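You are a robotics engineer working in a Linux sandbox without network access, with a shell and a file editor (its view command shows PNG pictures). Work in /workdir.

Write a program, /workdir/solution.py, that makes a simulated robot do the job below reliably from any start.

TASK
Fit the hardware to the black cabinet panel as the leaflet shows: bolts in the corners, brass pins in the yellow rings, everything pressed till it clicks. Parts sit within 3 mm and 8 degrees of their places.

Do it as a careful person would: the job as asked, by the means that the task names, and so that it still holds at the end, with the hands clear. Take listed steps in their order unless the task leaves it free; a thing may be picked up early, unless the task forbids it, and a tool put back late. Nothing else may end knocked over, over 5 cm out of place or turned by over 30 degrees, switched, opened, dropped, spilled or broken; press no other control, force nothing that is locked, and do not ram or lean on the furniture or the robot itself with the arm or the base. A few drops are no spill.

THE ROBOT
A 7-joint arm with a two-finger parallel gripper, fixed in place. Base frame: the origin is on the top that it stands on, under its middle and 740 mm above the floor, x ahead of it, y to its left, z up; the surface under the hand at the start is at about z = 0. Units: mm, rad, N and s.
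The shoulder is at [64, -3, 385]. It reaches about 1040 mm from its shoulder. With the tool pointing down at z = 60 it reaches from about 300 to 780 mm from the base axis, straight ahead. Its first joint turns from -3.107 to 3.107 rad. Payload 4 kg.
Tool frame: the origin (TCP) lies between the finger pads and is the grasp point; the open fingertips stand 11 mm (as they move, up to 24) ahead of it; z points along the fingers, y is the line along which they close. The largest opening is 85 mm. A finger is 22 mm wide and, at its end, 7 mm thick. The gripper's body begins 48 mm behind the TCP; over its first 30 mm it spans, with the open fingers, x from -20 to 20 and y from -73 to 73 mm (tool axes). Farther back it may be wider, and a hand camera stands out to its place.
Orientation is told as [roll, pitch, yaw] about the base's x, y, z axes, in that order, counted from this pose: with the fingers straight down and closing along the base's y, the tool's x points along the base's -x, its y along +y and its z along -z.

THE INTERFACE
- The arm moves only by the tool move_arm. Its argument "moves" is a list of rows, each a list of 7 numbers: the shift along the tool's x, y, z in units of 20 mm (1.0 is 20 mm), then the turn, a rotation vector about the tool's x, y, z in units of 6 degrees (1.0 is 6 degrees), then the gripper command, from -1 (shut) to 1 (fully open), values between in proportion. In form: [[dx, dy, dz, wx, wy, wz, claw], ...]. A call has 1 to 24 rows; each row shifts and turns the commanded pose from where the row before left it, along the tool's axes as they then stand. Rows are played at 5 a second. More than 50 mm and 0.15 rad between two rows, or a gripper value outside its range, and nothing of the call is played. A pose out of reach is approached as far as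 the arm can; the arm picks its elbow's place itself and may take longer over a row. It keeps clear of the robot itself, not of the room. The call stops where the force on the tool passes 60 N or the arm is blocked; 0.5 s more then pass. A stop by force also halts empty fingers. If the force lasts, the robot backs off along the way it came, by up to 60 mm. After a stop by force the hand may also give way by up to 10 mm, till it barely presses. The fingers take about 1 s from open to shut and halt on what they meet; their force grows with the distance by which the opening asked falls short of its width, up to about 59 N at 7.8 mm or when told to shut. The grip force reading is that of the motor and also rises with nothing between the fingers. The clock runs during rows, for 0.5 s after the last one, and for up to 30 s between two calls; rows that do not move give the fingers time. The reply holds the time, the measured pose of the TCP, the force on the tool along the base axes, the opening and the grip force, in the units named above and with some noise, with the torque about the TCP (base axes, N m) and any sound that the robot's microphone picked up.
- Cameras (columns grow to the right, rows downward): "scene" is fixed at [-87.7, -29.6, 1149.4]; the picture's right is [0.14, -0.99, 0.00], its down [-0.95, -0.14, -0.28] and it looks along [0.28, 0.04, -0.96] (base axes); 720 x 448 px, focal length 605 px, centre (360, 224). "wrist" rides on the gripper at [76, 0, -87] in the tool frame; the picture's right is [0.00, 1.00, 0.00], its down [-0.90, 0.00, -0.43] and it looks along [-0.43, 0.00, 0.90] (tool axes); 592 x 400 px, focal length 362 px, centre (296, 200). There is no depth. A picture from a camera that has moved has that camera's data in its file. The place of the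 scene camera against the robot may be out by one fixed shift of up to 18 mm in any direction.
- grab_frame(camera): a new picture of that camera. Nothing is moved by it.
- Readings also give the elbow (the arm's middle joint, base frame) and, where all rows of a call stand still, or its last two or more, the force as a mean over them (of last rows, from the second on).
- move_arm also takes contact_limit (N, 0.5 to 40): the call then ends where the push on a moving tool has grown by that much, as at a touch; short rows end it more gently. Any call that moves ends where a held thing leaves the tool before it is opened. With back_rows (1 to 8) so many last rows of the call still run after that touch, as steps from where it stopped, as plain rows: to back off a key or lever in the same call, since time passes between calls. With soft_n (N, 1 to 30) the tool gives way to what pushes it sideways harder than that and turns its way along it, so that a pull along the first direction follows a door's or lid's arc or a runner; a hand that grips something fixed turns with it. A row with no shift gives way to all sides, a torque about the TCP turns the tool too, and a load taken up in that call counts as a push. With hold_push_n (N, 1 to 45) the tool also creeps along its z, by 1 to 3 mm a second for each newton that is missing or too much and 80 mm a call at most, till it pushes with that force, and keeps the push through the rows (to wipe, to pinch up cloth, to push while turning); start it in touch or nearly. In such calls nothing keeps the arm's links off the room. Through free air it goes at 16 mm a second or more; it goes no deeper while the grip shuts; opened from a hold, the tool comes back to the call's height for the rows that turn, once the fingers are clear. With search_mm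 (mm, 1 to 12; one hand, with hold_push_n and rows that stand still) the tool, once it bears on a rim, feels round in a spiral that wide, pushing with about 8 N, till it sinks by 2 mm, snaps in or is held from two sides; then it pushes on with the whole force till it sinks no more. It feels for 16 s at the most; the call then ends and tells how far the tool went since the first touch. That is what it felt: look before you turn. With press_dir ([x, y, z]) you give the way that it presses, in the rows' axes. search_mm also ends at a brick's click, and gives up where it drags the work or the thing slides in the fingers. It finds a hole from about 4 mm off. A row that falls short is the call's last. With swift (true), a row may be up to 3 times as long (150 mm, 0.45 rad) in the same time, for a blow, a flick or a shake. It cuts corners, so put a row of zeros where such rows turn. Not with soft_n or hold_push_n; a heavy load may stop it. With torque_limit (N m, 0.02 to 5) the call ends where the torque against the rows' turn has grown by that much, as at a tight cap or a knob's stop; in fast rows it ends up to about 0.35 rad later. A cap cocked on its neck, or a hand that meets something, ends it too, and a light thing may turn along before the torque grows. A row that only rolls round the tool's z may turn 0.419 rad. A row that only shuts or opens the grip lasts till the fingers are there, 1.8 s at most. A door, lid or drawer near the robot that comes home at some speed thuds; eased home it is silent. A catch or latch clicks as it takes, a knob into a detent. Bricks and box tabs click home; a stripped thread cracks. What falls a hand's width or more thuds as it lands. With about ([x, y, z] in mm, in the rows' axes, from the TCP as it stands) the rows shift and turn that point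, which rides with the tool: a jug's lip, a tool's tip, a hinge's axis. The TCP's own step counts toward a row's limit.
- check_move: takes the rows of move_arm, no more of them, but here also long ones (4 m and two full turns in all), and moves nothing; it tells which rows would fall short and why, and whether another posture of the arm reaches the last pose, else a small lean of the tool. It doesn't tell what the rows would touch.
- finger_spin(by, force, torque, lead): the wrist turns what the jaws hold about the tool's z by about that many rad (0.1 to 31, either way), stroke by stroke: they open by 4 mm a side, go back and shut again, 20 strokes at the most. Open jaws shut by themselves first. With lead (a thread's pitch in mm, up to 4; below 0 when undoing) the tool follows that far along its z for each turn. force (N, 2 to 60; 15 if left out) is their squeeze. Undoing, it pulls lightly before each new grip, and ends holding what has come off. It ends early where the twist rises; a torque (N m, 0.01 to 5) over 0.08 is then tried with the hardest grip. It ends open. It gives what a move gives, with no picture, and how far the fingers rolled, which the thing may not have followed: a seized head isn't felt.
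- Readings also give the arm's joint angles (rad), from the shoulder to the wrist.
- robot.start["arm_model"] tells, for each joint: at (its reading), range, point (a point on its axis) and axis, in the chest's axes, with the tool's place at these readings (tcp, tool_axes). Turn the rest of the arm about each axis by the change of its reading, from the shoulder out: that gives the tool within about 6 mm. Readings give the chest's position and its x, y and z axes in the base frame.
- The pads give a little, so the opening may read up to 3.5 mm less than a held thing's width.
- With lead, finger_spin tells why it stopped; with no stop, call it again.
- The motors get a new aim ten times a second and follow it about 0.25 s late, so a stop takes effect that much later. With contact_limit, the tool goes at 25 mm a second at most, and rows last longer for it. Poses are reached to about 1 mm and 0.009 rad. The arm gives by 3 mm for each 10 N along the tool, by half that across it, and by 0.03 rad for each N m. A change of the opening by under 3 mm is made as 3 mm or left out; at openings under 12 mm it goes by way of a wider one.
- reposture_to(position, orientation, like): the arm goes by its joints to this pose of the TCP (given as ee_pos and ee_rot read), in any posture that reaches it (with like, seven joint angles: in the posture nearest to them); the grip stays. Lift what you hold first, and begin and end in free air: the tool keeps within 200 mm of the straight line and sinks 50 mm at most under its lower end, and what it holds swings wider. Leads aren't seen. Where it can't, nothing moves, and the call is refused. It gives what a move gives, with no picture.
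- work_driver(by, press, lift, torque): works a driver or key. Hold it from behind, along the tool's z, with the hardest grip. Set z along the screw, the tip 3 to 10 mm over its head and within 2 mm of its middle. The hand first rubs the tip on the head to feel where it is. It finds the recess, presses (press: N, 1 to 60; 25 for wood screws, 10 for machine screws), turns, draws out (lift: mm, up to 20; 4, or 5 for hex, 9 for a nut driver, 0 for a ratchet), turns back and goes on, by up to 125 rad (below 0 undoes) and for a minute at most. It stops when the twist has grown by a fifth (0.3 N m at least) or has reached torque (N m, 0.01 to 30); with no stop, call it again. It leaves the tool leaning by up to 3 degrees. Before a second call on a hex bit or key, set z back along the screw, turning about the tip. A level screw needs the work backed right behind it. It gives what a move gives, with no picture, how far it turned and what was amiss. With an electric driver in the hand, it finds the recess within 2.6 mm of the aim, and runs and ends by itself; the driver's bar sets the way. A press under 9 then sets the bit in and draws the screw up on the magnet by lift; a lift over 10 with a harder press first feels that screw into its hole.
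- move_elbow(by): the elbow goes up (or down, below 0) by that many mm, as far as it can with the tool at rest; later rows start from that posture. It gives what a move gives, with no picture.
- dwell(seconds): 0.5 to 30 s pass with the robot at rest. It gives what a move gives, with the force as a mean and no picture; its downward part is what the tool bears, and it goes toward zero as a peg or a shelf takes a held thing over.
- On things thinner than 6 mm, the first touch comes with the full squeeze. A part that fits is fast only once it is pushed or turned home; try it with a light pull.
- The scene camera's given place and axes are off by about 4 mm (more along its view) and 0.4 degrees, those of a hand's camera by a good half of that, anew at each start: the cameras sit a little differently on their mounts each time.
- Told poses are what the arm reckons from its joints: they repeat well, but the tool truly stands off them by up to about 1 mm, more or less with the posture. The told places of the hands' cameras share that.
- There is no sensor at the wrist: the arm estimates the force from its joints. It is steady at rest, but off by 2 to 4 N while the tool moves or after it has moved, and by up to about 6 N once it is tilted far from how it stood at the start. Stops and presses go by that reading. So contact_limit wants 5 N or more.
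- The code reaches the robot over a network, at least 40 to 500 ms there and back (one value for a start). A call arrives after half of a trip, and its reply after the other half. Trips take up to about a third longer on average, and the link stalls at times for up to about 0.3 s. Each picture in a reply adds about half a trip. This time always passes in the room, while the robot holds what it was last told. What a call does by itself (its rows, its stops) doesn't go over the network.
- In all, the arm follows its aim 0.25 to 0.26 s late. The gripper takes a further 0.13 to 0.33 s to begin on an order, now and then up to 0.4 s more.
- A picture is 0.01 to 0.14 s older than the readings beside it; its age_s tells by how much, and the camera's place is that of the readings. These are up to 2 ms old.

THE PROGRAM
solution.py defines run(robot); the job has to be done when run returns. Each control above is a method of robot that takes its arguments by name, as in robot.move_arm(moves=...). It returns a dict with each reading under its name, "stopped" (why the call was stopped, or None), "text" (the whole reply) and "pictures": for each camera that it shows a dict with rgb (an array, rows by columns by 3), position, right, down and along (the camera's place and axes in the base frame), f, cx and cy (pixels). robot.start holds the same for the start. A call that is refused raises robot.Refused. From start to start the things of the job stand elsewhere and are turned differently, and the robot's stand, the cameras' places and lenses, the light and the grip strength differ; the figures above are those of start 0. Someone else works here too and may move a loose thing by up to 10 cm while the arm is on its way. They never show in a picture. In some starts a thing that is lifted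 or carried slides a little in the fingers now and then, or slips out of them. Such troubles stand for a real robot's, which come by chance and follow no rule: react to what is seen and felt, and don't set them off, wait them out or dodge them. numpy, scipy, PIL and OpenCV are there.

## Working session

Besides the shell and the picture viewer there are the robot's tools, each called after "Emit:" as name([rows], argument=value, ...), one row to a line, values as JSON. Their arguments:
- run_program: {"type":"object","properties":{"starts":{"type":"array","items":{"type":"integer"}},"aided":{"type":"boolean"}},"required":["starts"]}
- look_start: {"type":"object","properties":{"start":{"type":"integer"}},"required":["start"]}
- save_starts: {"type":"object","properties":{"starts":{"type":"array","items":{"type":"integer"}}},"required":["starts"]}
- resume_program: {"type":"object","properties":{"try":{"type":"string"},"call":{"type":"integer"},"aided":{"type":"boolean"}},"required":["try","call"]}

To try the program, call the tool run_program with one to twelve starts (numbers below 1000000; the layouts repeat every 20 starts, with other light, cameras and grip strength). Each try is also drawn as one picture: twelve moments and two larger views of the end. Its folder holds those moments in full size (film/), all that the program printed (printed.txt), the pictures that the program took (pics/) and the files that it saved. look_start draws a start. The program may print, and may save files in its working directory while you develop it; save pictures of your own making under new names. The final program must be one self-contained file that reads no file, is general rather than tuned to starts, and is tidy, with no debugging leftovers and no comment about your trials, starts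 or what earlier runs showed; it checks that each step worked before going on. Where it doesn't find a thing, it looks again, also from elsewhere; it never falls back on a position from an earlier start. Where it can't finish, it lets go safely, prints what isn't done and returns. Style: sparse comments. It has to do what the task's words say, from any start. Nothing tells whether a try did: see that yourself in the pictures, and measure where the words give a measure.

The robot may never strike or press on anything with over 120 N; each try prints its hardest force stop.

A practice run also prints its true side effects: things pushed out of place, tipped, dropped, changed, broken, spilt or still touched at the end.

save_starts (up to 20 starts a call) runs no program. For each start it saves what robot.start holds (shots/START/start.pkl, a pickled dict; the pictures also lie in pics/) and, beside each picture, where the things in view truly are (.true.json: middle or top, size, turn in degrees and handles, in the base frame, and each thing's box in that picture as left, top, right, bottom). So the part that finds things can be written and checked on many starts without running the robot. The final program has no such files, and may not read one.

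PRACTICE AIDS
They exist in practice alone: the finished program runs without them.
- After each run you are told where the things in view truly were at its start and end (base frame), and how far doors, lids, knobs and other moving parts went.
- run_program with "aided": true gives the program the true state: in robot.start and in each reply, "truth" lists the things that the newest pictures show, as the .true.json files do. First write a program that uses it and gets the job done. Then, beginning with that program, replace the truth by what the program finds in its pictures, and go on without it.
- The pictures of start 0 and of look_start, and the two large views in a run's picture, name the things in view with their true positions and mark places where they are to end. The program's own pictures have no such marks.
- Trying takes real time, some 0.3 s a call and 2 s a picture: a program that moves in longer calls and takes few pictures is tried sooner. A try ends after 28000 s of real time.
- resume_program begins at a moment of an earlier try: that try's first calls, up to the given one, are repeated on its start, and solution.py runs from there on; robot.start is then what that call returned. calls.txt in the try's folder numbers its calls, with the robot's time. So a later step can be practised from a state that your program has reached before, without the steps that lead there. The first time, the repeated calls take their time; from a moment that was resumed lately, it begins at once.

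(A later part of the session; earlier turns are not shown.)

View /tmp/sc0.png

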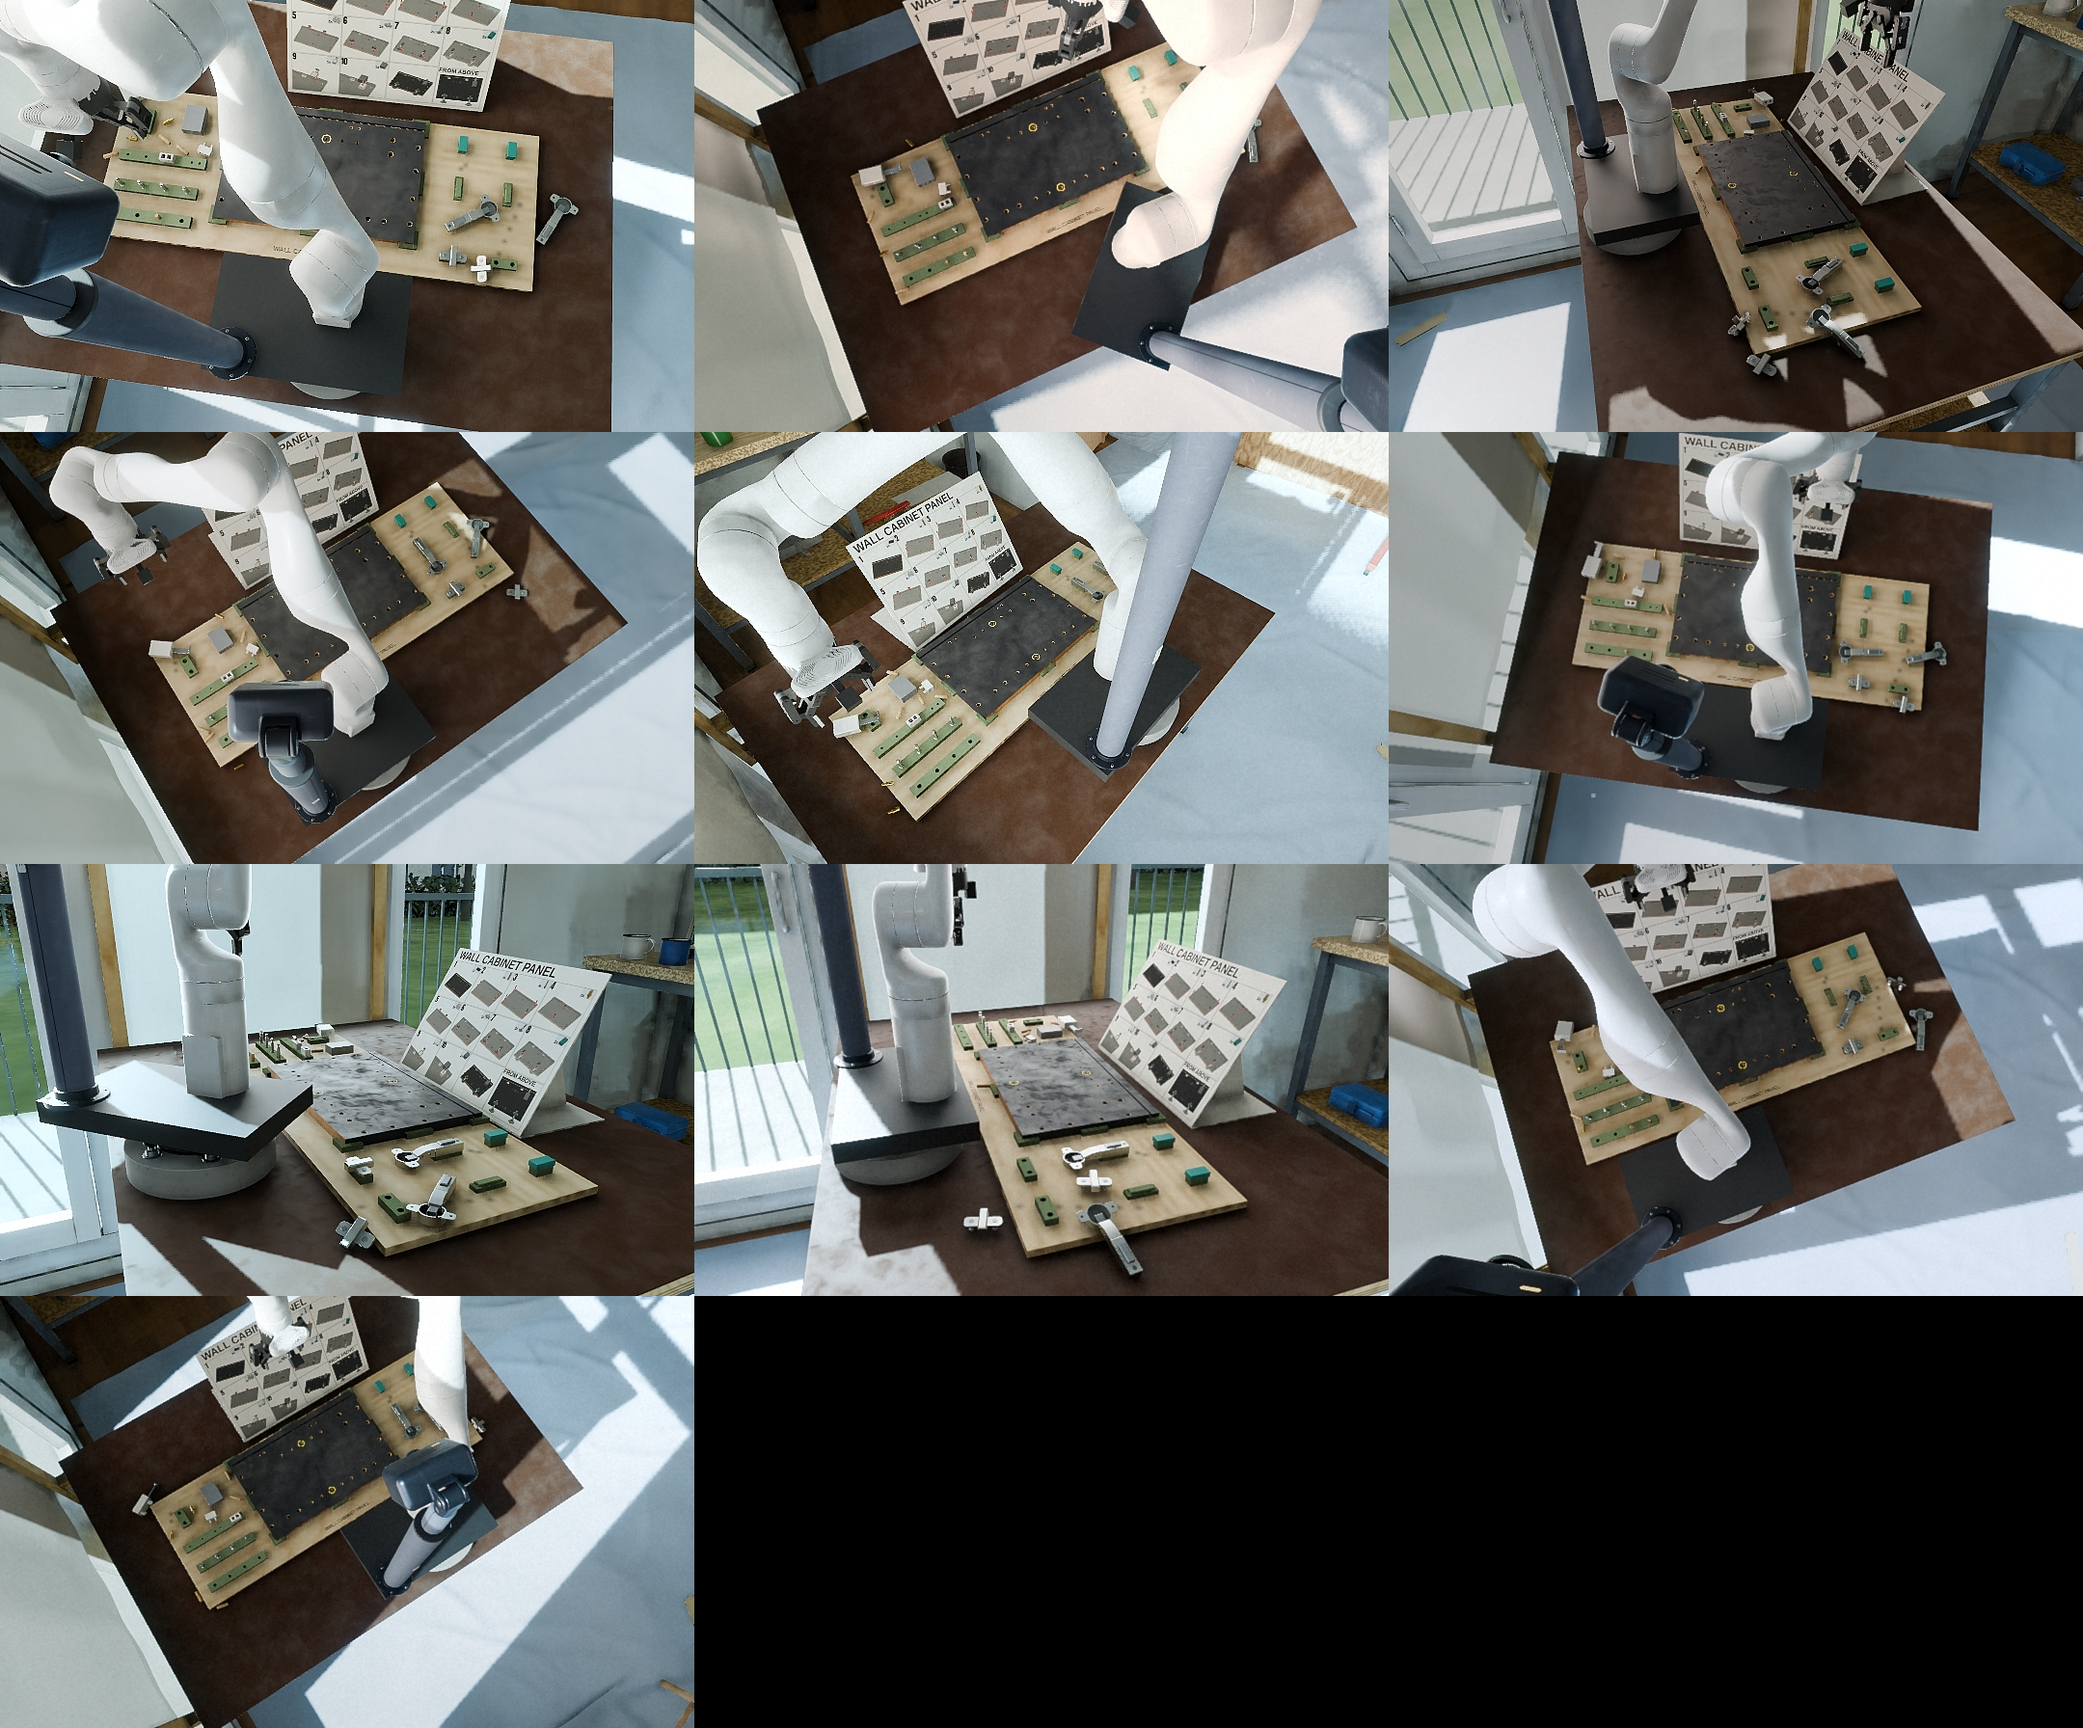

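View /tmp/sc1.png

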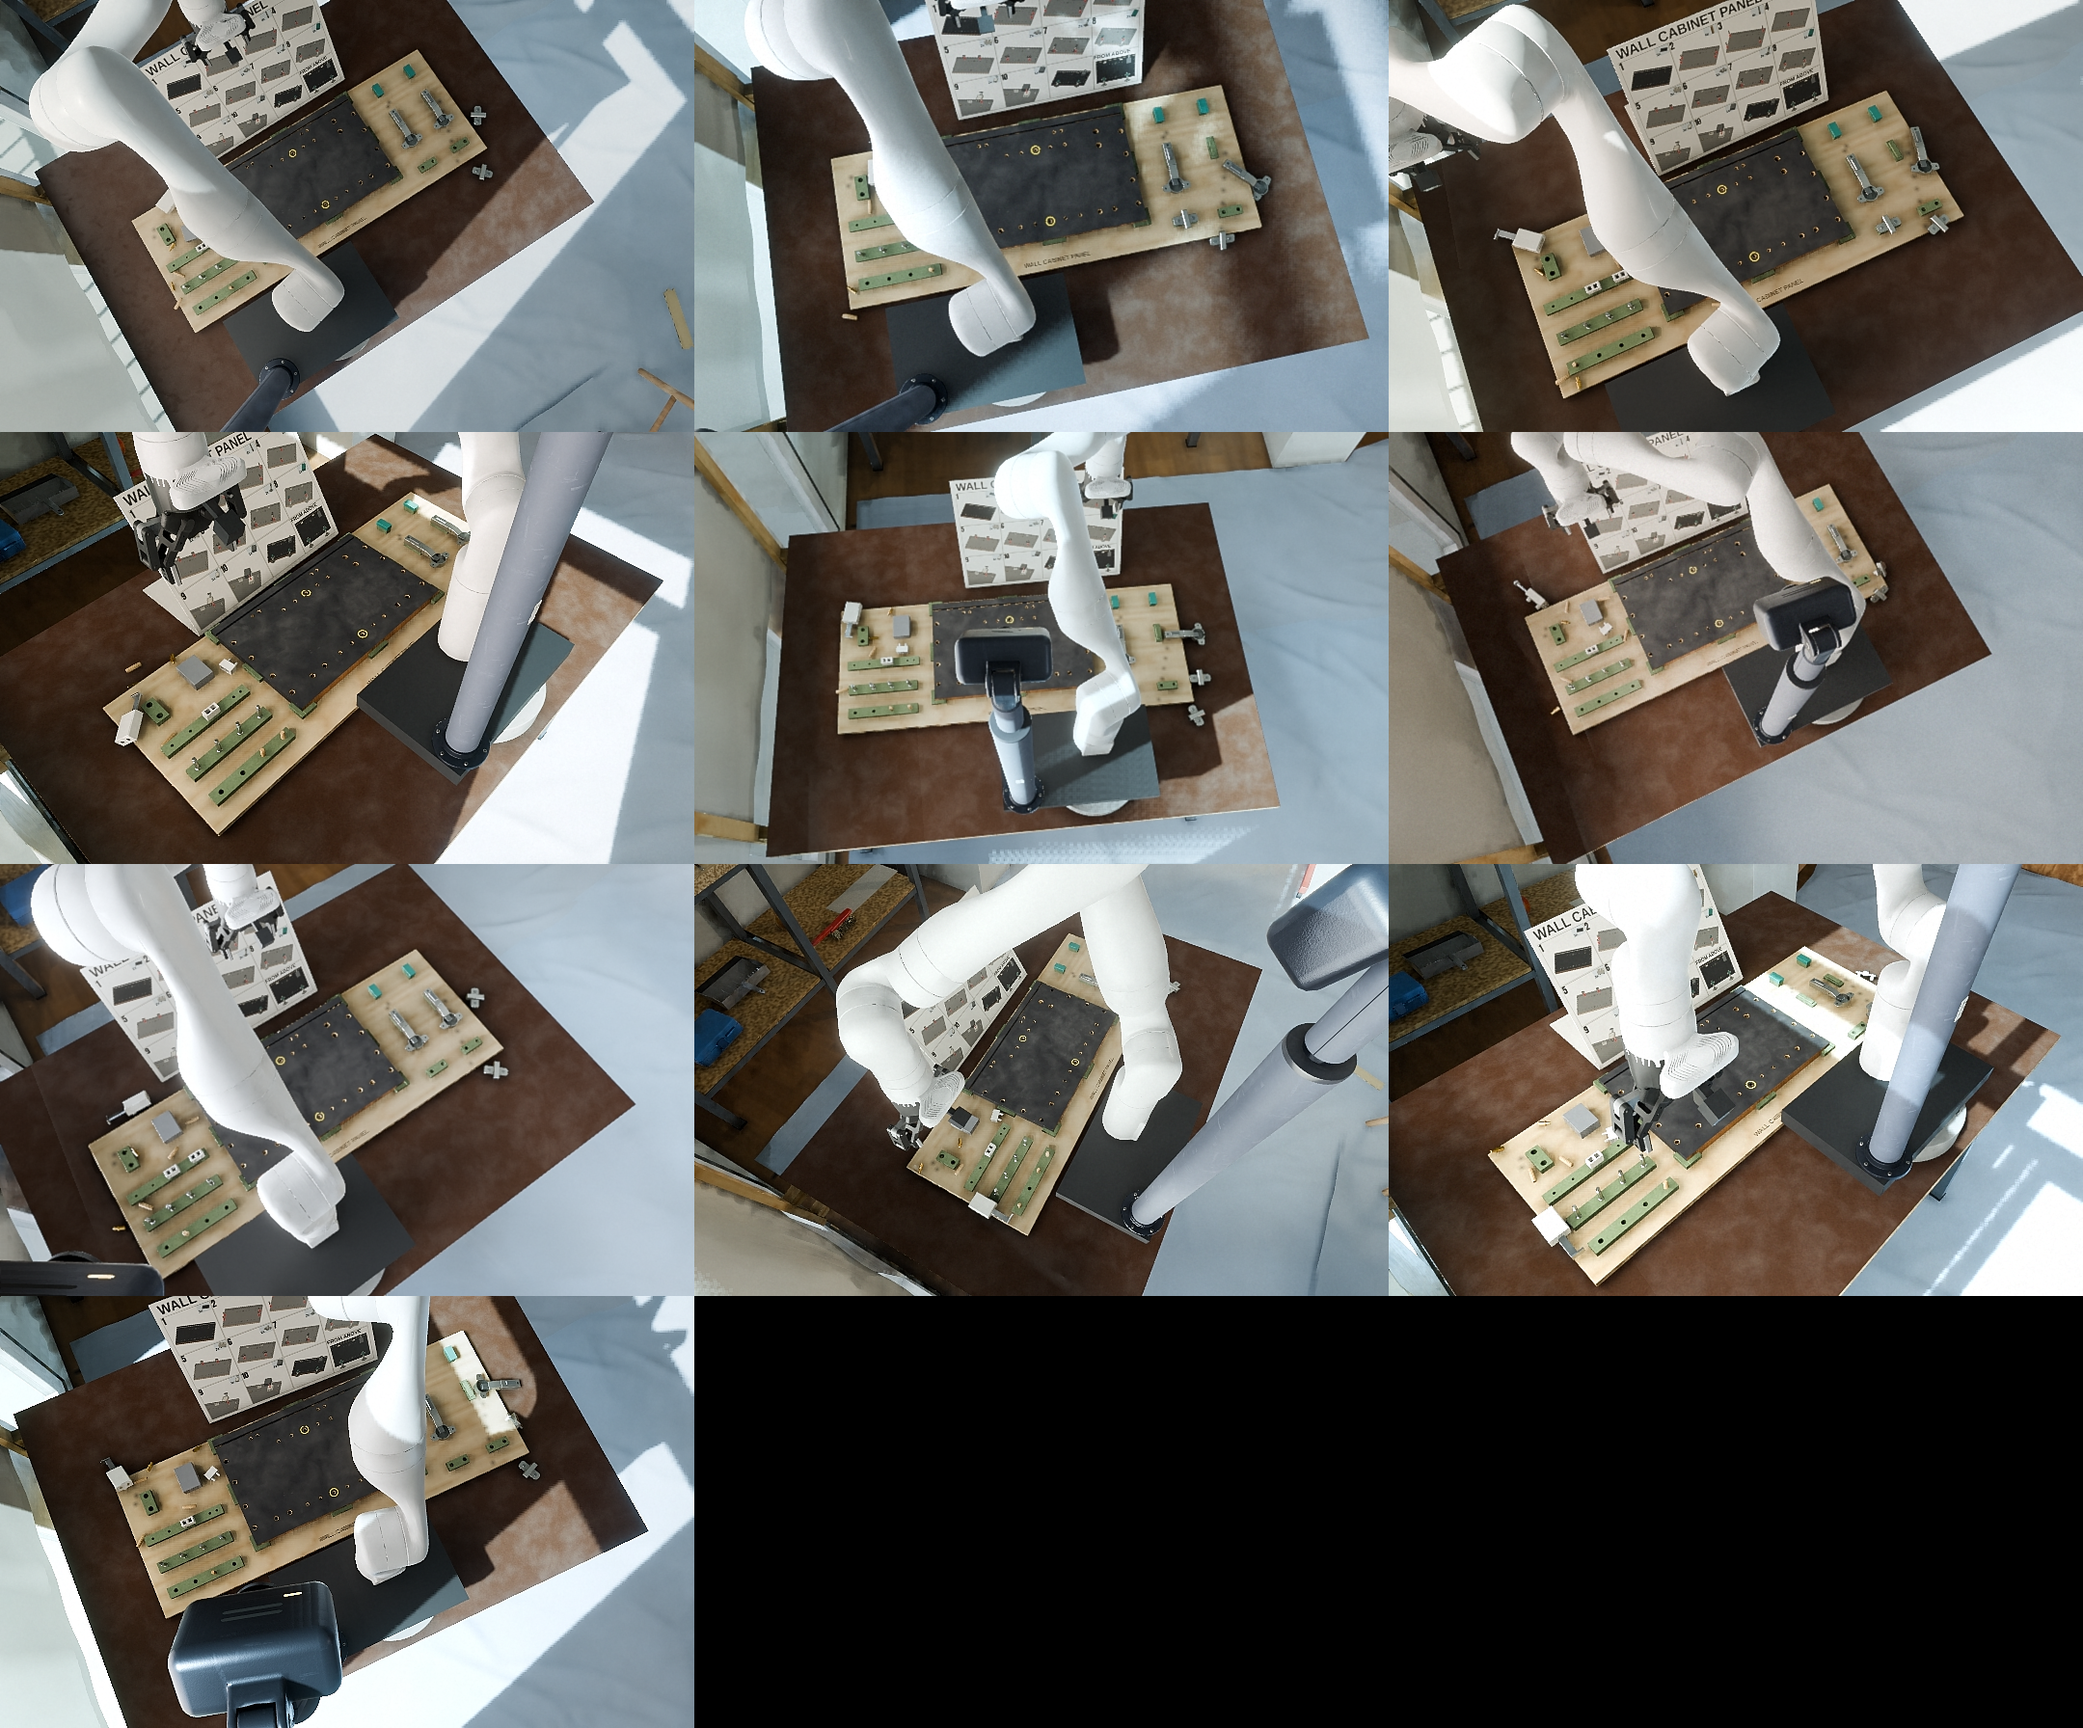

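```bash
cd /workdir; mkdir -p dev; cat > dev/tab.py <<'E'
import json,pickle,numpy as np
for s in range(20):
    seen={}
    for c in ['scene','wrist']:
        d=json.load(open(f'/workdir/shots/{s}/pics/000_{c}.true.json'))
        for t in d['things']:
            t=dict(t); t.pop('box',None)
            seen[json.dumps(t)]=t
    T=list(seen.values())
    st=pickle.load(open(f'/workdir/shots/{s}/start.pkl','rb'))
    P=[t for t in T if t['name']=='cabinet panel']
    L=[t for t in T if t['name']=='hardware leaflet']
    w=st['pictures']['wrist']
    print(s,'panel',P and (P[0]['centre'],P[0]['yaw']),'leaf',L and (L[0]['centre'][:2],L[0]['yaw']),'ee',st['ee_pos'],st['ee_rot'][2],'wf',w['f'],np.round(w['position']-st['ee_pos'],1),np.round(w['along'],2),w['rgb'].shape[:2],st['pictures']['scene']['rgb'].shape[:2],len(T))
E
python3 dev/tab.py; python3 -c "import numpy,scipy,cv2,PIL;print(numpy.__version__,scipy.__version__,cv2.__version__)"; pip list 2>/dev/null; free -g; which gcc g++ cc
```

```text
0 panel [] leaf [] ee [251.4, 377.0, 305.3] -0.002 wf 362.2 [-75.7   0.1  87.7] [ 0.43  0.   -0.9 ] (400, 592) (448, 720) 16
1 panel ([318.0, -148.0, 24.0], -135.0) leaf ([475.0, -380.0], -134.0) ee [311.6, -301.1, 307.6] 0.0 wf 362.2 [-75.8   0.1  87.2] [ 0.43  0.   -0.9 ] (400, 592) (448, 720) 15
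2 panel ([330.0, 20.0, 24.0], -90.0) leaf ([606.0, 104.0], -88.0) ee [543.3, -10.4, 329.8] 0.0 wf 362.2 [-75.7  -0.1  87.5] [ 0.43 -0.   -0.9 ] (400, 592) (448, 720) 16
3 panel [] leaf ([590.0, -183.0], -90.0) ee [528.3, 207.3, 284.7] 0.0 wf 362.2 [-75.6   0.   87.6] [ 0.43  0.   -0.9 ] (400, 592) (448, 720) 16
4 panel [] leaf [] ee [279.6, 481.7, 269.9] 0.0 wf 362.2 [-75.6   0.   87.5] [ 0.43  0.   -0.9 ] (400, 592) (448, 720) 16
5 panel ([330.0, 70.0, 24.0], -90.0) leaf ([608.0, 83.0], -90.0) ee [540.8, -52.5, 259.4] -0.002 wf 362.2 [-76.    0.2  87.3] [ 0.43 -0.   -0.9 ] (400, 592) (448, 720) 16
6 panel [] leaf [] ee [377.5, 195.7, 266.7] 0.0 wf 362.2 [-75.7  -0.1  87.5] [ 0.43 -0.   -0.9 ] (400, 592) (448, 720) 16
7 panel [] leaf [] ee [176.8, 404.8, 280.1] 0.0 wf 362.2 [-75.6   0.2  87.4] [ 0.43 -0.   -0.9 ] (400, 592) (448, 720) 16
8 panel ([330.0, -130.0, 24.0], -90.0) leaf ([598.0, -117.0], -93.0) ee [588.6, -77.6, 261.8] -0.002 wf 362.2 [-75.9   0.3  87.6] [ 0.43 -0.   -0.9 ] (400, 592) (448, 720) 14
9 panel ([330.0, 170.0, 24.0], -90.0) leaf ([591.0, 89.0], -90.0) ee [512.5, 127.4, 299.0] -0.002 wf 362.2 [-75.8   0.   87.3] [ 0.43 -0.   -0.9 ] (400, 592) (448, 720) 16
10 panel ([330.0, -130.0, 24.0], -90.0) leaf ([599.0, -148.0], -89.0) ee [589.2, -118.1, 265.5] -0.001 wf 362.2 [-75.6   0.2  87.5] [ 0.43 -0.   -0.9 ] (400, 592) (448, 720) 15
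11 panel ([330.0, -130.0, 24.0], -90.0) leaf ([608.0, -186.0], -89.0) ee [583.0, -75.7, 271.8] -0.002 wf 362.2 [-75.8   0.   87.2] [ 0.43 -0.   -0.9 ] (400, 592) (448, 720) 16
12 panel [] leaf [] ee [537.1, 301.2, 277.1] 0.0 wf 362.2 [-75.7  -0.1  87.2] [ 0.43  0.   -0.9 ] (400, 592) (448, 720) 16
13 panel [] leaf [] ee [306.0, 326.2, 359.3] 0.0 wf 362.2 [-75.6   0.3  87.6] [ 0.43 -0.   -0.9 ] (400, 592) (448, 720) 16
14 panel ([330.0, 170.0, 24.0], -90.0) leaf ([613.0, 72.0], -89.0) ee [540.5, -54.1, 291.6] -0.002 wf 362.2 [-75.7  -0.1  87.5] [ 0.43 -0.   -0.9 ] (400, 592) (448, 720) 15
15 panel ([330.0, 170.0, 24.0], -90.0) leaf ([592.0, 171.0], -91.0) ee [470.9, 351.7, 344.8] 0.0 wf 362.2 [-75.5   0.3  87.3] [ 0.43 -0.   -0.9 ] (400, 592) (448, 720) 16
16 panel [] leaf [] ee [514.7, -174.9, 298.7] -0.002 wf 362.2 [-75.9   0.1  87.5] [ 0.43  0.   -0.9 ] (400, 592) (448, 720) 16
17 panel [] leaf [] ee [363.2, 249.6, 293.4] 0.0 wf 362.2 [-75.5   0.3  87.4] [ 0.43 -0.   -0.9 ] (400, 592) (448, 720) 11
18 panel [] leaf [] ee [107.7, 446.5, 304.1] 0.0 wf 362.2 [-75.4   0.   87.4] [ 0.43 -0.   -0.9 ] (400, 592) (448, 720) 16
19 panel [] leaf [] ee [490.5, -233.0, 348.3] 0.0 wf 362.2 [-75.5  -0.1  87.6] [ 0.43  0.   -0.9 ] (400, 592) (448, 720) 16
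2.3.5 1.16.1 4.12.0
               total        used        free      shared  buff/cache   available
Mem:               3           0           3           0           0           3
Swap:              0           0           0which: no gcc in (/usr/local/sbin:/usr/local/bin:/usr/sbin:/usr/bin:/sbin:/bin)
which: no g++ in (/usr/local/sbin:/usr/local/bin:/usr/sbin:/usr/bin:/sbin:/bin)
which: no cc in (/usr/local/sbin:/usr/local/bin:/usr/sbin:/usr/bin:/sbin:/bin)
```

```bash
cd /workdir; cat > dev/base0.py <<'E'
import numpy as np, pickle, json
from scipy.spatial.transform import Rotation as Rot
R0=np.diag([-1.,1,-1])
def rpy(r): return Rot.from_euler('xyz',r).as_matrix()@R0
def rz(a): return Rot.from_rotvec([0,0,a]).as_matrix()
def ry(a): return Rot.from_rotvec([0,a,0]).as_matrix()
def rx(a): return Rot.from_rotvec([a,0,0]).as_matrix()
CAMP=np.array([76,0,-87.]); CAMR=np.array([[0,1,0],[-.9031,0,-.4294],[-.4294,0,.9031]]).T
class Arm:
    def __init__(s,robot):
        s.r=robot; s.take(robot.start); s.g=1.0; s.n=0
    def take(s,o):
        s.o=o; s.p=np.array(o['ee_pos'],float); s.R=rpy(o['ee_rot']); return o
    def rows(s,p,R,step=45,ang=0.14,p0=None,R0_=None):
        p0=s.p if p0 is None else p0; Ra=s.R if R0_ is None else R0_
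        w=Rot.from_matrix(Ra.T@R).as_rotvec(); d=np.asarray(p,float)-p0
        n=int(max(1,np.ceil(np.linalg.norm(d)/step),np.ceil(np.linalg.norm(w)/ang)))
        out=[]
        for i in range(n):
            Ri=Ra@Rot.from_rotvec(w*i/n).as_matrix()
            out.append([*(Ri.T@d/n/20),*(w/n/np.radians(6)),s.g])
        return [[float(x) for x in r] for r in out]
    def go(s,p,R,step=45,**kw):
        rows=s.rows(p,R,step)
        for i in range(0,len(rows),24):
            o=s.take(s.r.move_arm(moves=rows[i:i+24],**kw))
            if o['stopped']: print('STOP',o['stopped']); break
        return o
    def look(s,cam,R):
        return s.go(np.asarray(cam,float)-R@CAMP,R)
    def snap(s,name,cam='wrist'):
        o=s.r.grab_frame(camera=cam)
        pic=o['pictures'][cam]
        pickle.dump({k:v for k,v in o.items()},open(f'{name}.pkl','wb'))
        return pic
E
cat dev/base0.py > solution.py; cat >> solution.py <<'E'
def run(robot):
    a=Arm(robot)
    print(robot.start['text'])
    o=a.go([400,100,330],rpy([0,0,0])); print(o['text']); print(o.keys(), list(o.get('pictures',{})))
    R=ry(np.radians(-30))@R0
    o=a.look([330,104,330],R); print(o['text']); a.snap('all')
    k=0
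    for h in (0,1,2):
        for y in (240,150,60,-30):
            tgt=np.array([625-h*47,y,205-h*72.])
            al=R@CAMR[:,2]
            o=a.look(tgt-al*165,R); print(o['text'][:150]); a.snap(f'l{h}_{k%4}'); k+=1
    a.go([380,50,330],R0)
E
```

```text
(no output)
```

Emit:
run_program(starts=[2], aided=true)

```text
start 2: the program ran to its end; ended at 33 s after 28 calls; force stops 0; side effects: none; picture: runs/003_start2/film.png
truly, at the start (base frame, mm): wooden dowel middle [181.0, 125.0, 19.0], turned -41.0 degrees; connecting bolt middle [245.0, 370.0, 39.0], turned -90.0 degrees; connecting bolt middle [245.0, 325.0, 39.0], turned -90.0 degrees; connecting bolt middle [245.0, 280.0, 39.0], turned -90.0 degrees; back panel clip middle [310.0, 335.0, 31.0], turned -90.0 degrees; back panel clip middle [360.0, 252.0, 22.0], turned -23.0 degrees; cross plate middle [143.0, -442.0, 10.0], turned -51.0 degrees; cross plate middle [133.0, -355.0, 17.0], turned -161.0 degrees; door hinge middle [323.0, -298.0, 26.0], turned -64.0 degrees; door hinge middle [289.0, -427.0, 21.0], turned -153.0 degrees; hinge cover middle [423.0, -260.0, 32.0], turned -90.0 degrees; hinge cover middle [423.0, -360.0, 32.0], turned -90.0 degrees; wall hanger middle [460.0, 435.0, 29.0], turned 11.0 degrees; hanger cover middle [405.0, 300.0, 25.0], turned -90.0 degrees; hardware leaflet middle [606.0, 104.0, 133.0], turned -88.0 degrees; cabinet panel middle [330.0, 20.0, 24.0], turned -90.0 degrees
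truly, at the end (base frame, mm): wooden dowel middle [181.0, 125.0, 19.0], turned -41.0 degrees; connecting bolt middle [245.0, 370.0, 39.0], turned -90.0 degrees; connecting bolt middle [245.0, 325.0, 39.0], turned -90.0 degrees; connecting bolt middle [245.0, 280.0, 39.0], turned -90.0 degrees; brass shelf pin middle [488.0, 315.0, 5.0], turned -65.0 degrees; back panel clip middle [310.0, 335.0, 31.0], turned -90.0 degrees; back panel clip middle [360.0, 252.0, 22.0], turned -23.0 degrees; cross plate middle [143.0, -442.0, 10.0], turned -51.0 degrees; cross plate middle [133.0, -355.0, 17.0], turned -161.0 degrees; door hinge middle [323.0, -298.0, 26.0], turned -64.0 degrees; door hinge middle [289.0, -427.0, 21.0], turned -153.0 degrees; hinge cover middle [423.0, -260.0, 32.0], turned -90.0 degrees; hinge cover middle [423.0, -360.0, 32.0], turned -90.0 degrees; wall hanger middle [460.0, 435.0, 29.0], turned 11.0 degrees; hanger cover middle [405.0, 300.0, 25.0], turned -90.0 degrees; cabinet panel middle [330.0, 20.0, 24.0], turned -90.0 degrees
.0], [-0.0001, 1.0, 0.0], [0.0, 0.0, 1.0]]
dict_keys(['stopped', 'text', 'time', 'ee_pos', 'ee_rot', 'force', 'ft_torque', 'finger_gap', 'grip_force', 'joint angles', 'elbow', "joints allow a turn about the tool's z of", 'chest position', 'chest axes', 'truth', 'pictures']) []
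time: 3.6
ee_pos: [440.1, 104.1, 292.7]
ee_rot: [0.003, -0.518, 0.003]
force: [-0.1, 2.8, 2.2]
ft_torque: [-0.29, 0.2, -0.06]
finger_gap: 85.3
grip_force: 0.1
joint angles: [1.592, 0.728, 1.831, 2.363, -1.257, 0.799, -2.152]
elbow: [68.2, 285.1, 695.0]
joints allow a turn about the tool's z of: [0.873, -6.283]
chest position: [0.0, 0.1, 384.9]
chest axes: [[1.0, 0.0, 0.0], [0.0, 1.0, 0.0], [0.0, 0.0, 1.0]]
time: 6.1
ee_pos: [599.4, 238.6, 261.0]
ee_rot: [-0.002, -0.519, -0.003]
force: [0.4, 1.5, 3.1]
ft_torque: [-0.17, 0.24, -0.15]
finger_gap: 85.3
grip_
time: 7.8
ee_pos: [598.4, 150.4, 261.6]
ee_rot: [0.007, -0.529, -0.005]
force: [-0.2, 1.8, 1.1]
ft_torque: [-0.19, 0.1, -0.16]
finger_gap: 85.3
grip_f
time: 9.8
ee_pos: [598.2, 59.8, 261.9]
ee_rot: [-0.007, -0.527, 0.005]
force: [0.5, 1.8, -0.6]
ft_torque: [-0.21, 0.0, -0.13]
finger_gap: 85.3
grip_fo
time: 11.5
ee_pos: [598.8, -29.9, 260.9]
ee_rot: [0.002, -0.522, 0.002]
force: [1.2, 1.7, 3.2]
ft_torque: [-0.13, 0.37, -0.07]
finger_gap: 85.3
grip_f
time: 15.1
ee_pos: [552.1, 239.4, 190.1]
ee_rot: [-0.002, -0.522, 0.0]
force: [0.8, 1.1, 2.2]
ft_torque: [0.0, 0.18, -0.08]
finger_gap: 85.3
grip_forc
time: 17.0
ee_pos: [551.5, 149.2, 188.3]
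ee_rot: [0.0, -0.522, 0.0]
force: [1.4, 3.1, 3.4]
ft_torque: [-0.31, 0.41, -0.18]
finger_gap: 85.3
grip_force
time: 19.6
ee_pos: [551.5, 62.1, 188.8]
ee_rot: [-0.002, -0.522, 0.002]
force: [0.5, 3.6, 1.1]
ft_torque: [-0.44, 0.09, -0.26]
finger_gap: 85.3
grip_f
time: 21.6
ee_pos: [551.3, -29.5, 189.4]
ee_rot: [0.007, -0.525, -0.004]
force: [-0.8, 3.1, 1.7]
ft_torque: [-0.27, 0.02, -0.19]
finger_gap: 85.3
grip
time: 24.5
ee_pos: [503.6, 240.7, 115.3]
ee_rot: [-0.009, -0.531, 0.003]
force: [-0.1, 1.1, 2.5]
ft_torque: [-0.09, 0.05, -0.04]
finger_gap: 85.3
grip
time: 26.4
ee_pos: [505.5, 148.9, 117.5]
ee_rot: [0.007, -0.525, -0.002]
force: [0.0, 2.8, 2.0]
ft_torque: [-0.17, 0.02, -0.29]
finger_gap: 85.3
grip_
time: 28.2
ee_pos: [504.6, 60.0, 117.2]
ee_rot: [0.002, -0.522, -0.002]
force: [0.8, 3.2, 2.9]
ft_torque: [-0.37, 0.31, -0.16]
finger_gap: 85.3
grip_f
time: 30.2
ee_pos: [503.8, -30.5, 117.5]
ee_rot: [0.002, -0.52, -0.002]
force: [0.1, 2.4, 0.9]
ft_torque: [-0.13, 0.12, -0.07]
finger_gap: 85.3
grip_f
```

```bash
cd /workdir; ls runs/003_start2 runs/003_start2/pics | head -80; cat runs/003_start2/calls.txt | head -5; cat > dev/sheet.py <<'E'
import sys
from PIL import Image
# sheet.py out cols scale files...
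out,cols,sc=sys.argv[1],int(sys.argv[2]),float(sys.argv[3]); F=sys.argv[4:]
I=[Image.open(f).convert('RGB') for f in F]
I=[i.resize((int(i.width*sc),int(i.height*sc)),Image.LANCZOS) for i in I]
w=max(i.width for i in I);h=max(i.height for i in I)
W=Image.new('RGB',(w*cols,h*((len(I)+cols-1)//cols)))
for k,i in enumerate(I): W.paste(i,((k%cols)*w,(k//cols)*h))
W.save(out)
E
python3 dev/sheet.py /tmp/a.png 3 1 $(ls runs/003_start2/pics/*wrist.png | tail -13)
```

```text
runs/003_start2:
all.pkl
calls.txt
film
film.png
l0_0.pkl
l0_1.pkl
l0_2.pkl
l0_3.pkl
l1_0.pkl
l1_1.pkl
l1_2.pkl
l1_3.pkl
l2_0.pkl
l2_1.pkl
l2_2.pkl
l2_3.pkl
pics
printed.txt
solution.py

runs/003_start2/pics:
000_scene.json
000_scene.png
000_wrist.json
000_wrist.png
003_wrist.json
003_wrist.png
006_wrist.json
006_wrist.png
008_wrist.json
008_wrist.png
010_wrist.json
010_wrist.png
013_wrist.json
013_wrist.png
015_wrist.json
015_wrist.png
018_wrist.json
018_wrist.png
020_wrist.json
020_wrist.png
022_wrist.json
022_wrist.png
025_wrist.json
025_wrist.png
027_wrist.json
027_wrist.png
029_wrist.json
029_wrist.png
032_wrist.json
032_wrist.png
1 1.8 s move_arm
2 3.6 s move_arm
3 3.9 s grab_frame
4 6.1 s move_arm
5 6.4 s grab_frame
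```

View /tmp/a.png

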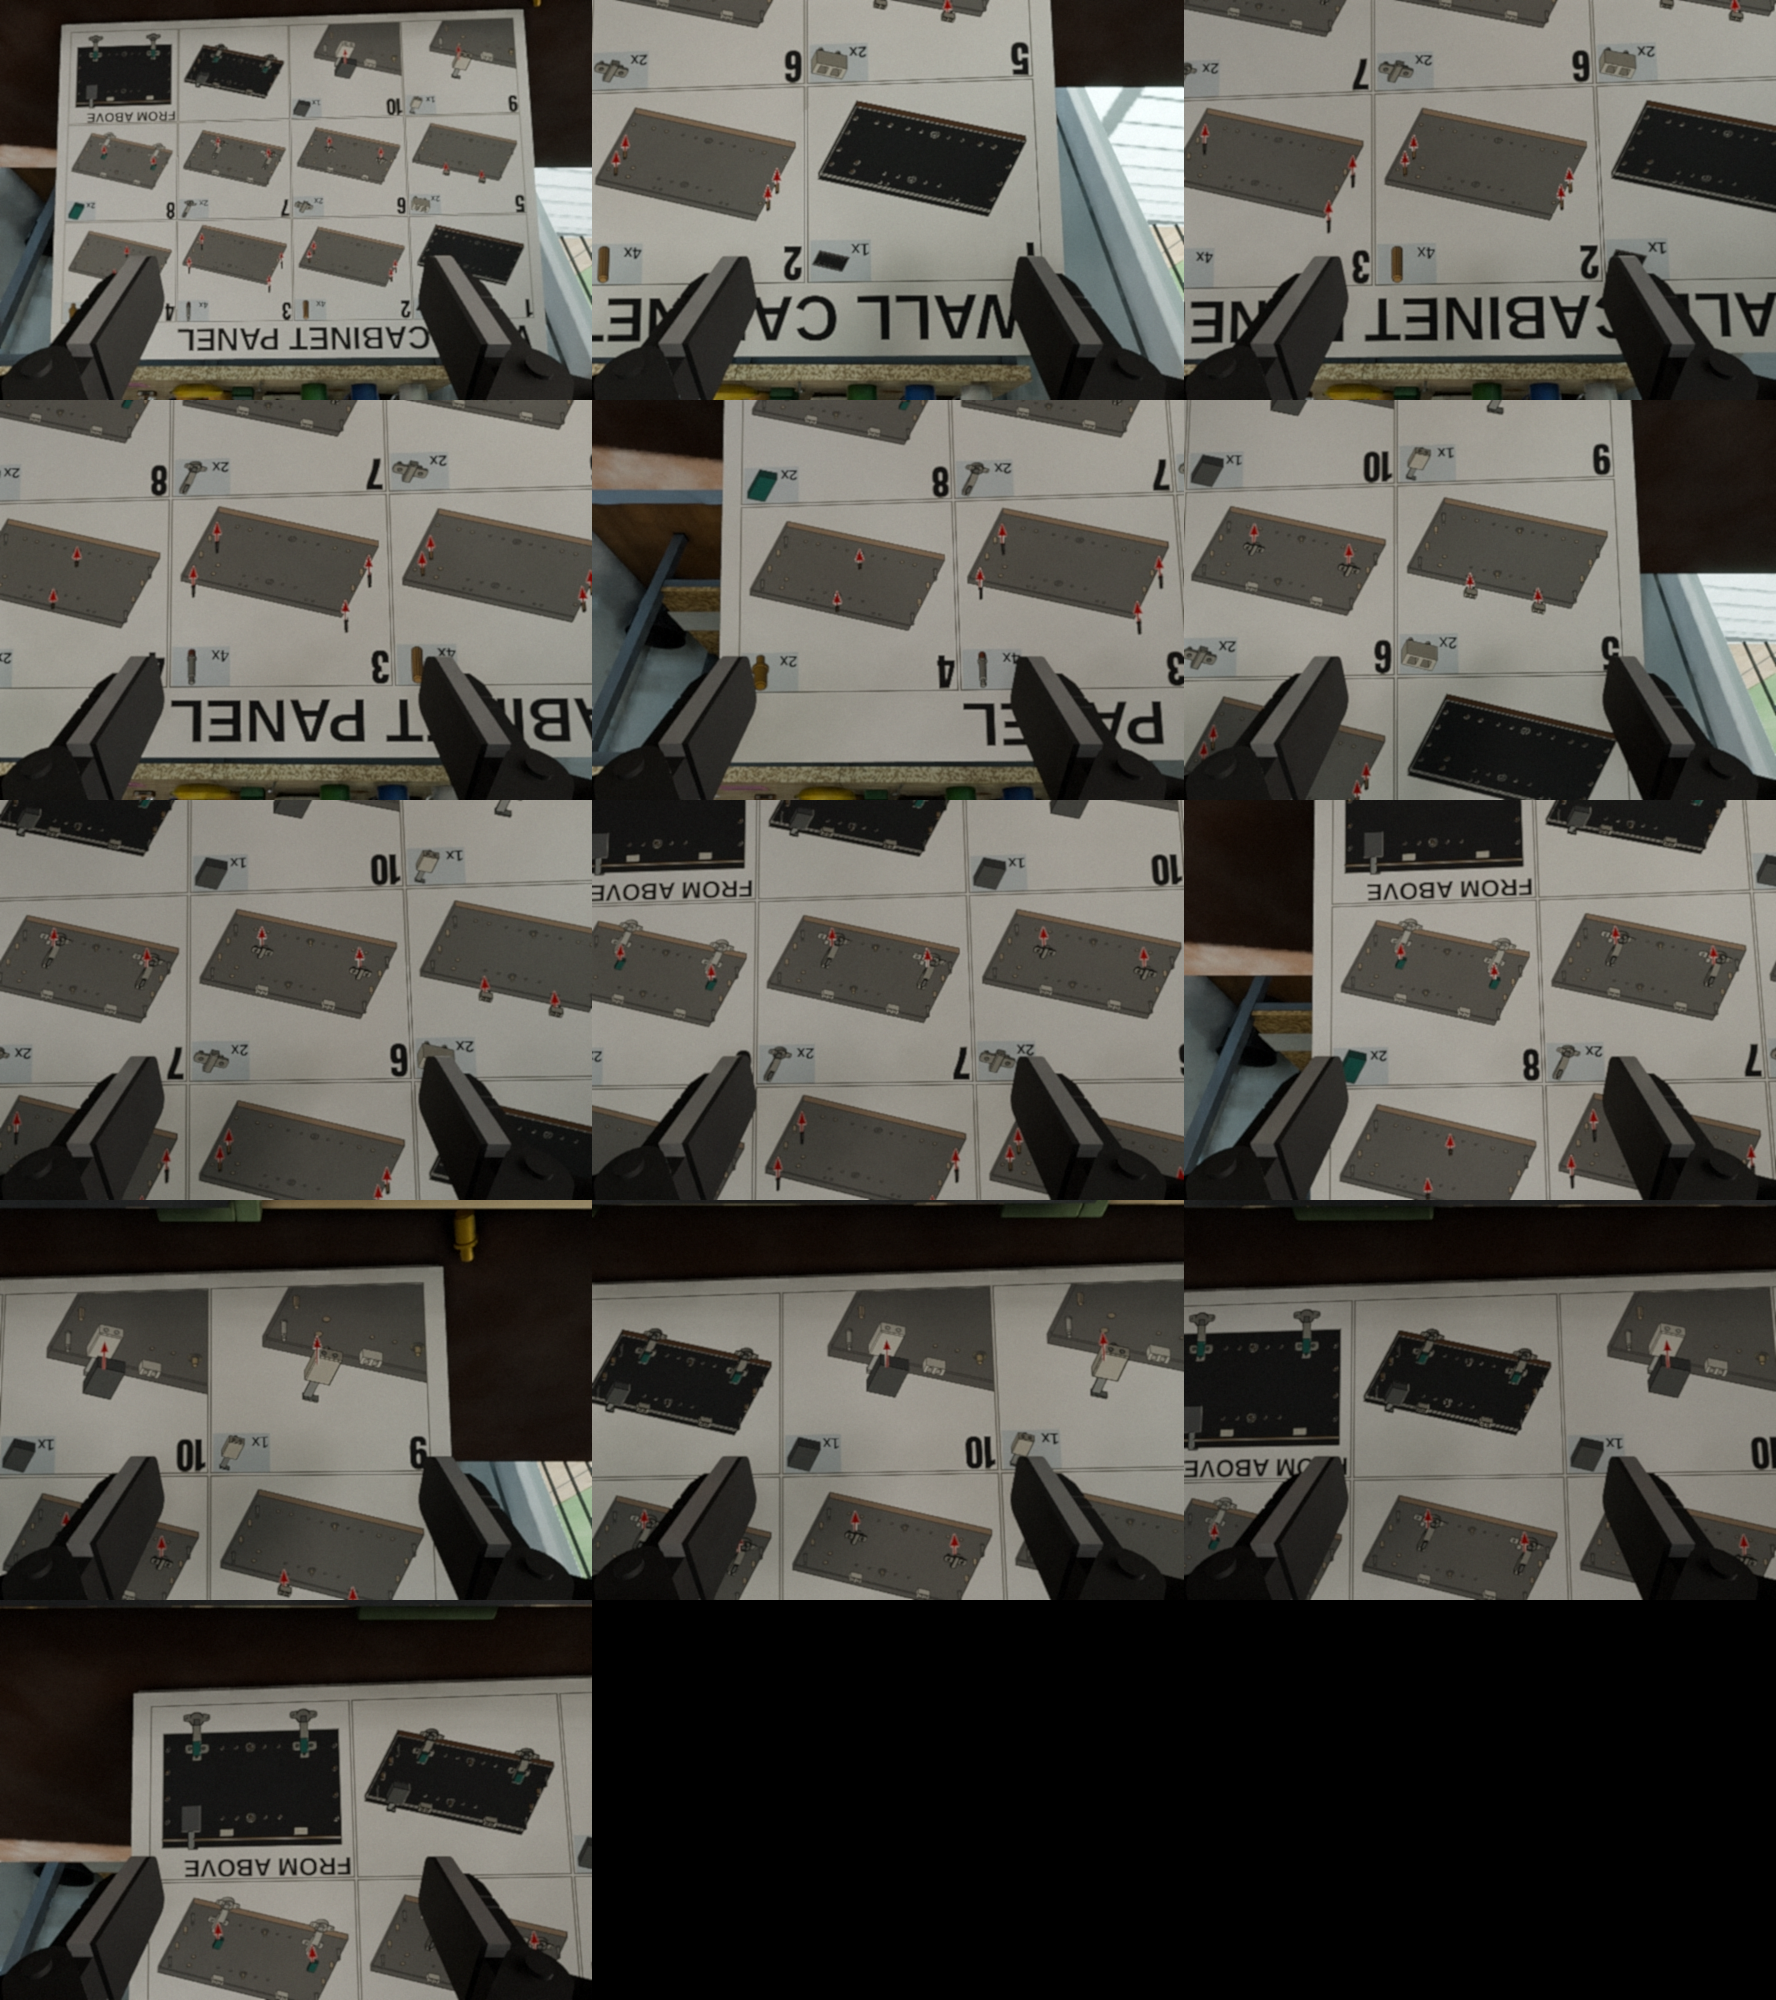

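```bash
cd /workdir; python3 - <<'E'
from PIL import Image, ImageOps
P='runs/003_start2/pics/%03d_wrist.png'
cr=[(32,(150,95,360,265)),(32,(350,110,570,250)),(25,(0,75,215,215)),(25,(215,75,430,215)),(18,(0,95,210,235)),(18,(195,95,405,235))]
W=Image.new('RGB',(1700,1750))
for k,(n,b) in enumerate(cr):
    i=Image.open(P%n).crop(b).rotate(180); i=ImageOps.autocontrast(i); i=i.point(lambda v:int(255*(v/255)**0.7))
    i=i.resize((i.width*4,i.height*4),Image.BICUBIC)
    W.paste(i,((k%2)*850,[0,640,1190][k//2]))
W.save('/tmp/a.png')
E
```

```text
(no output)
```

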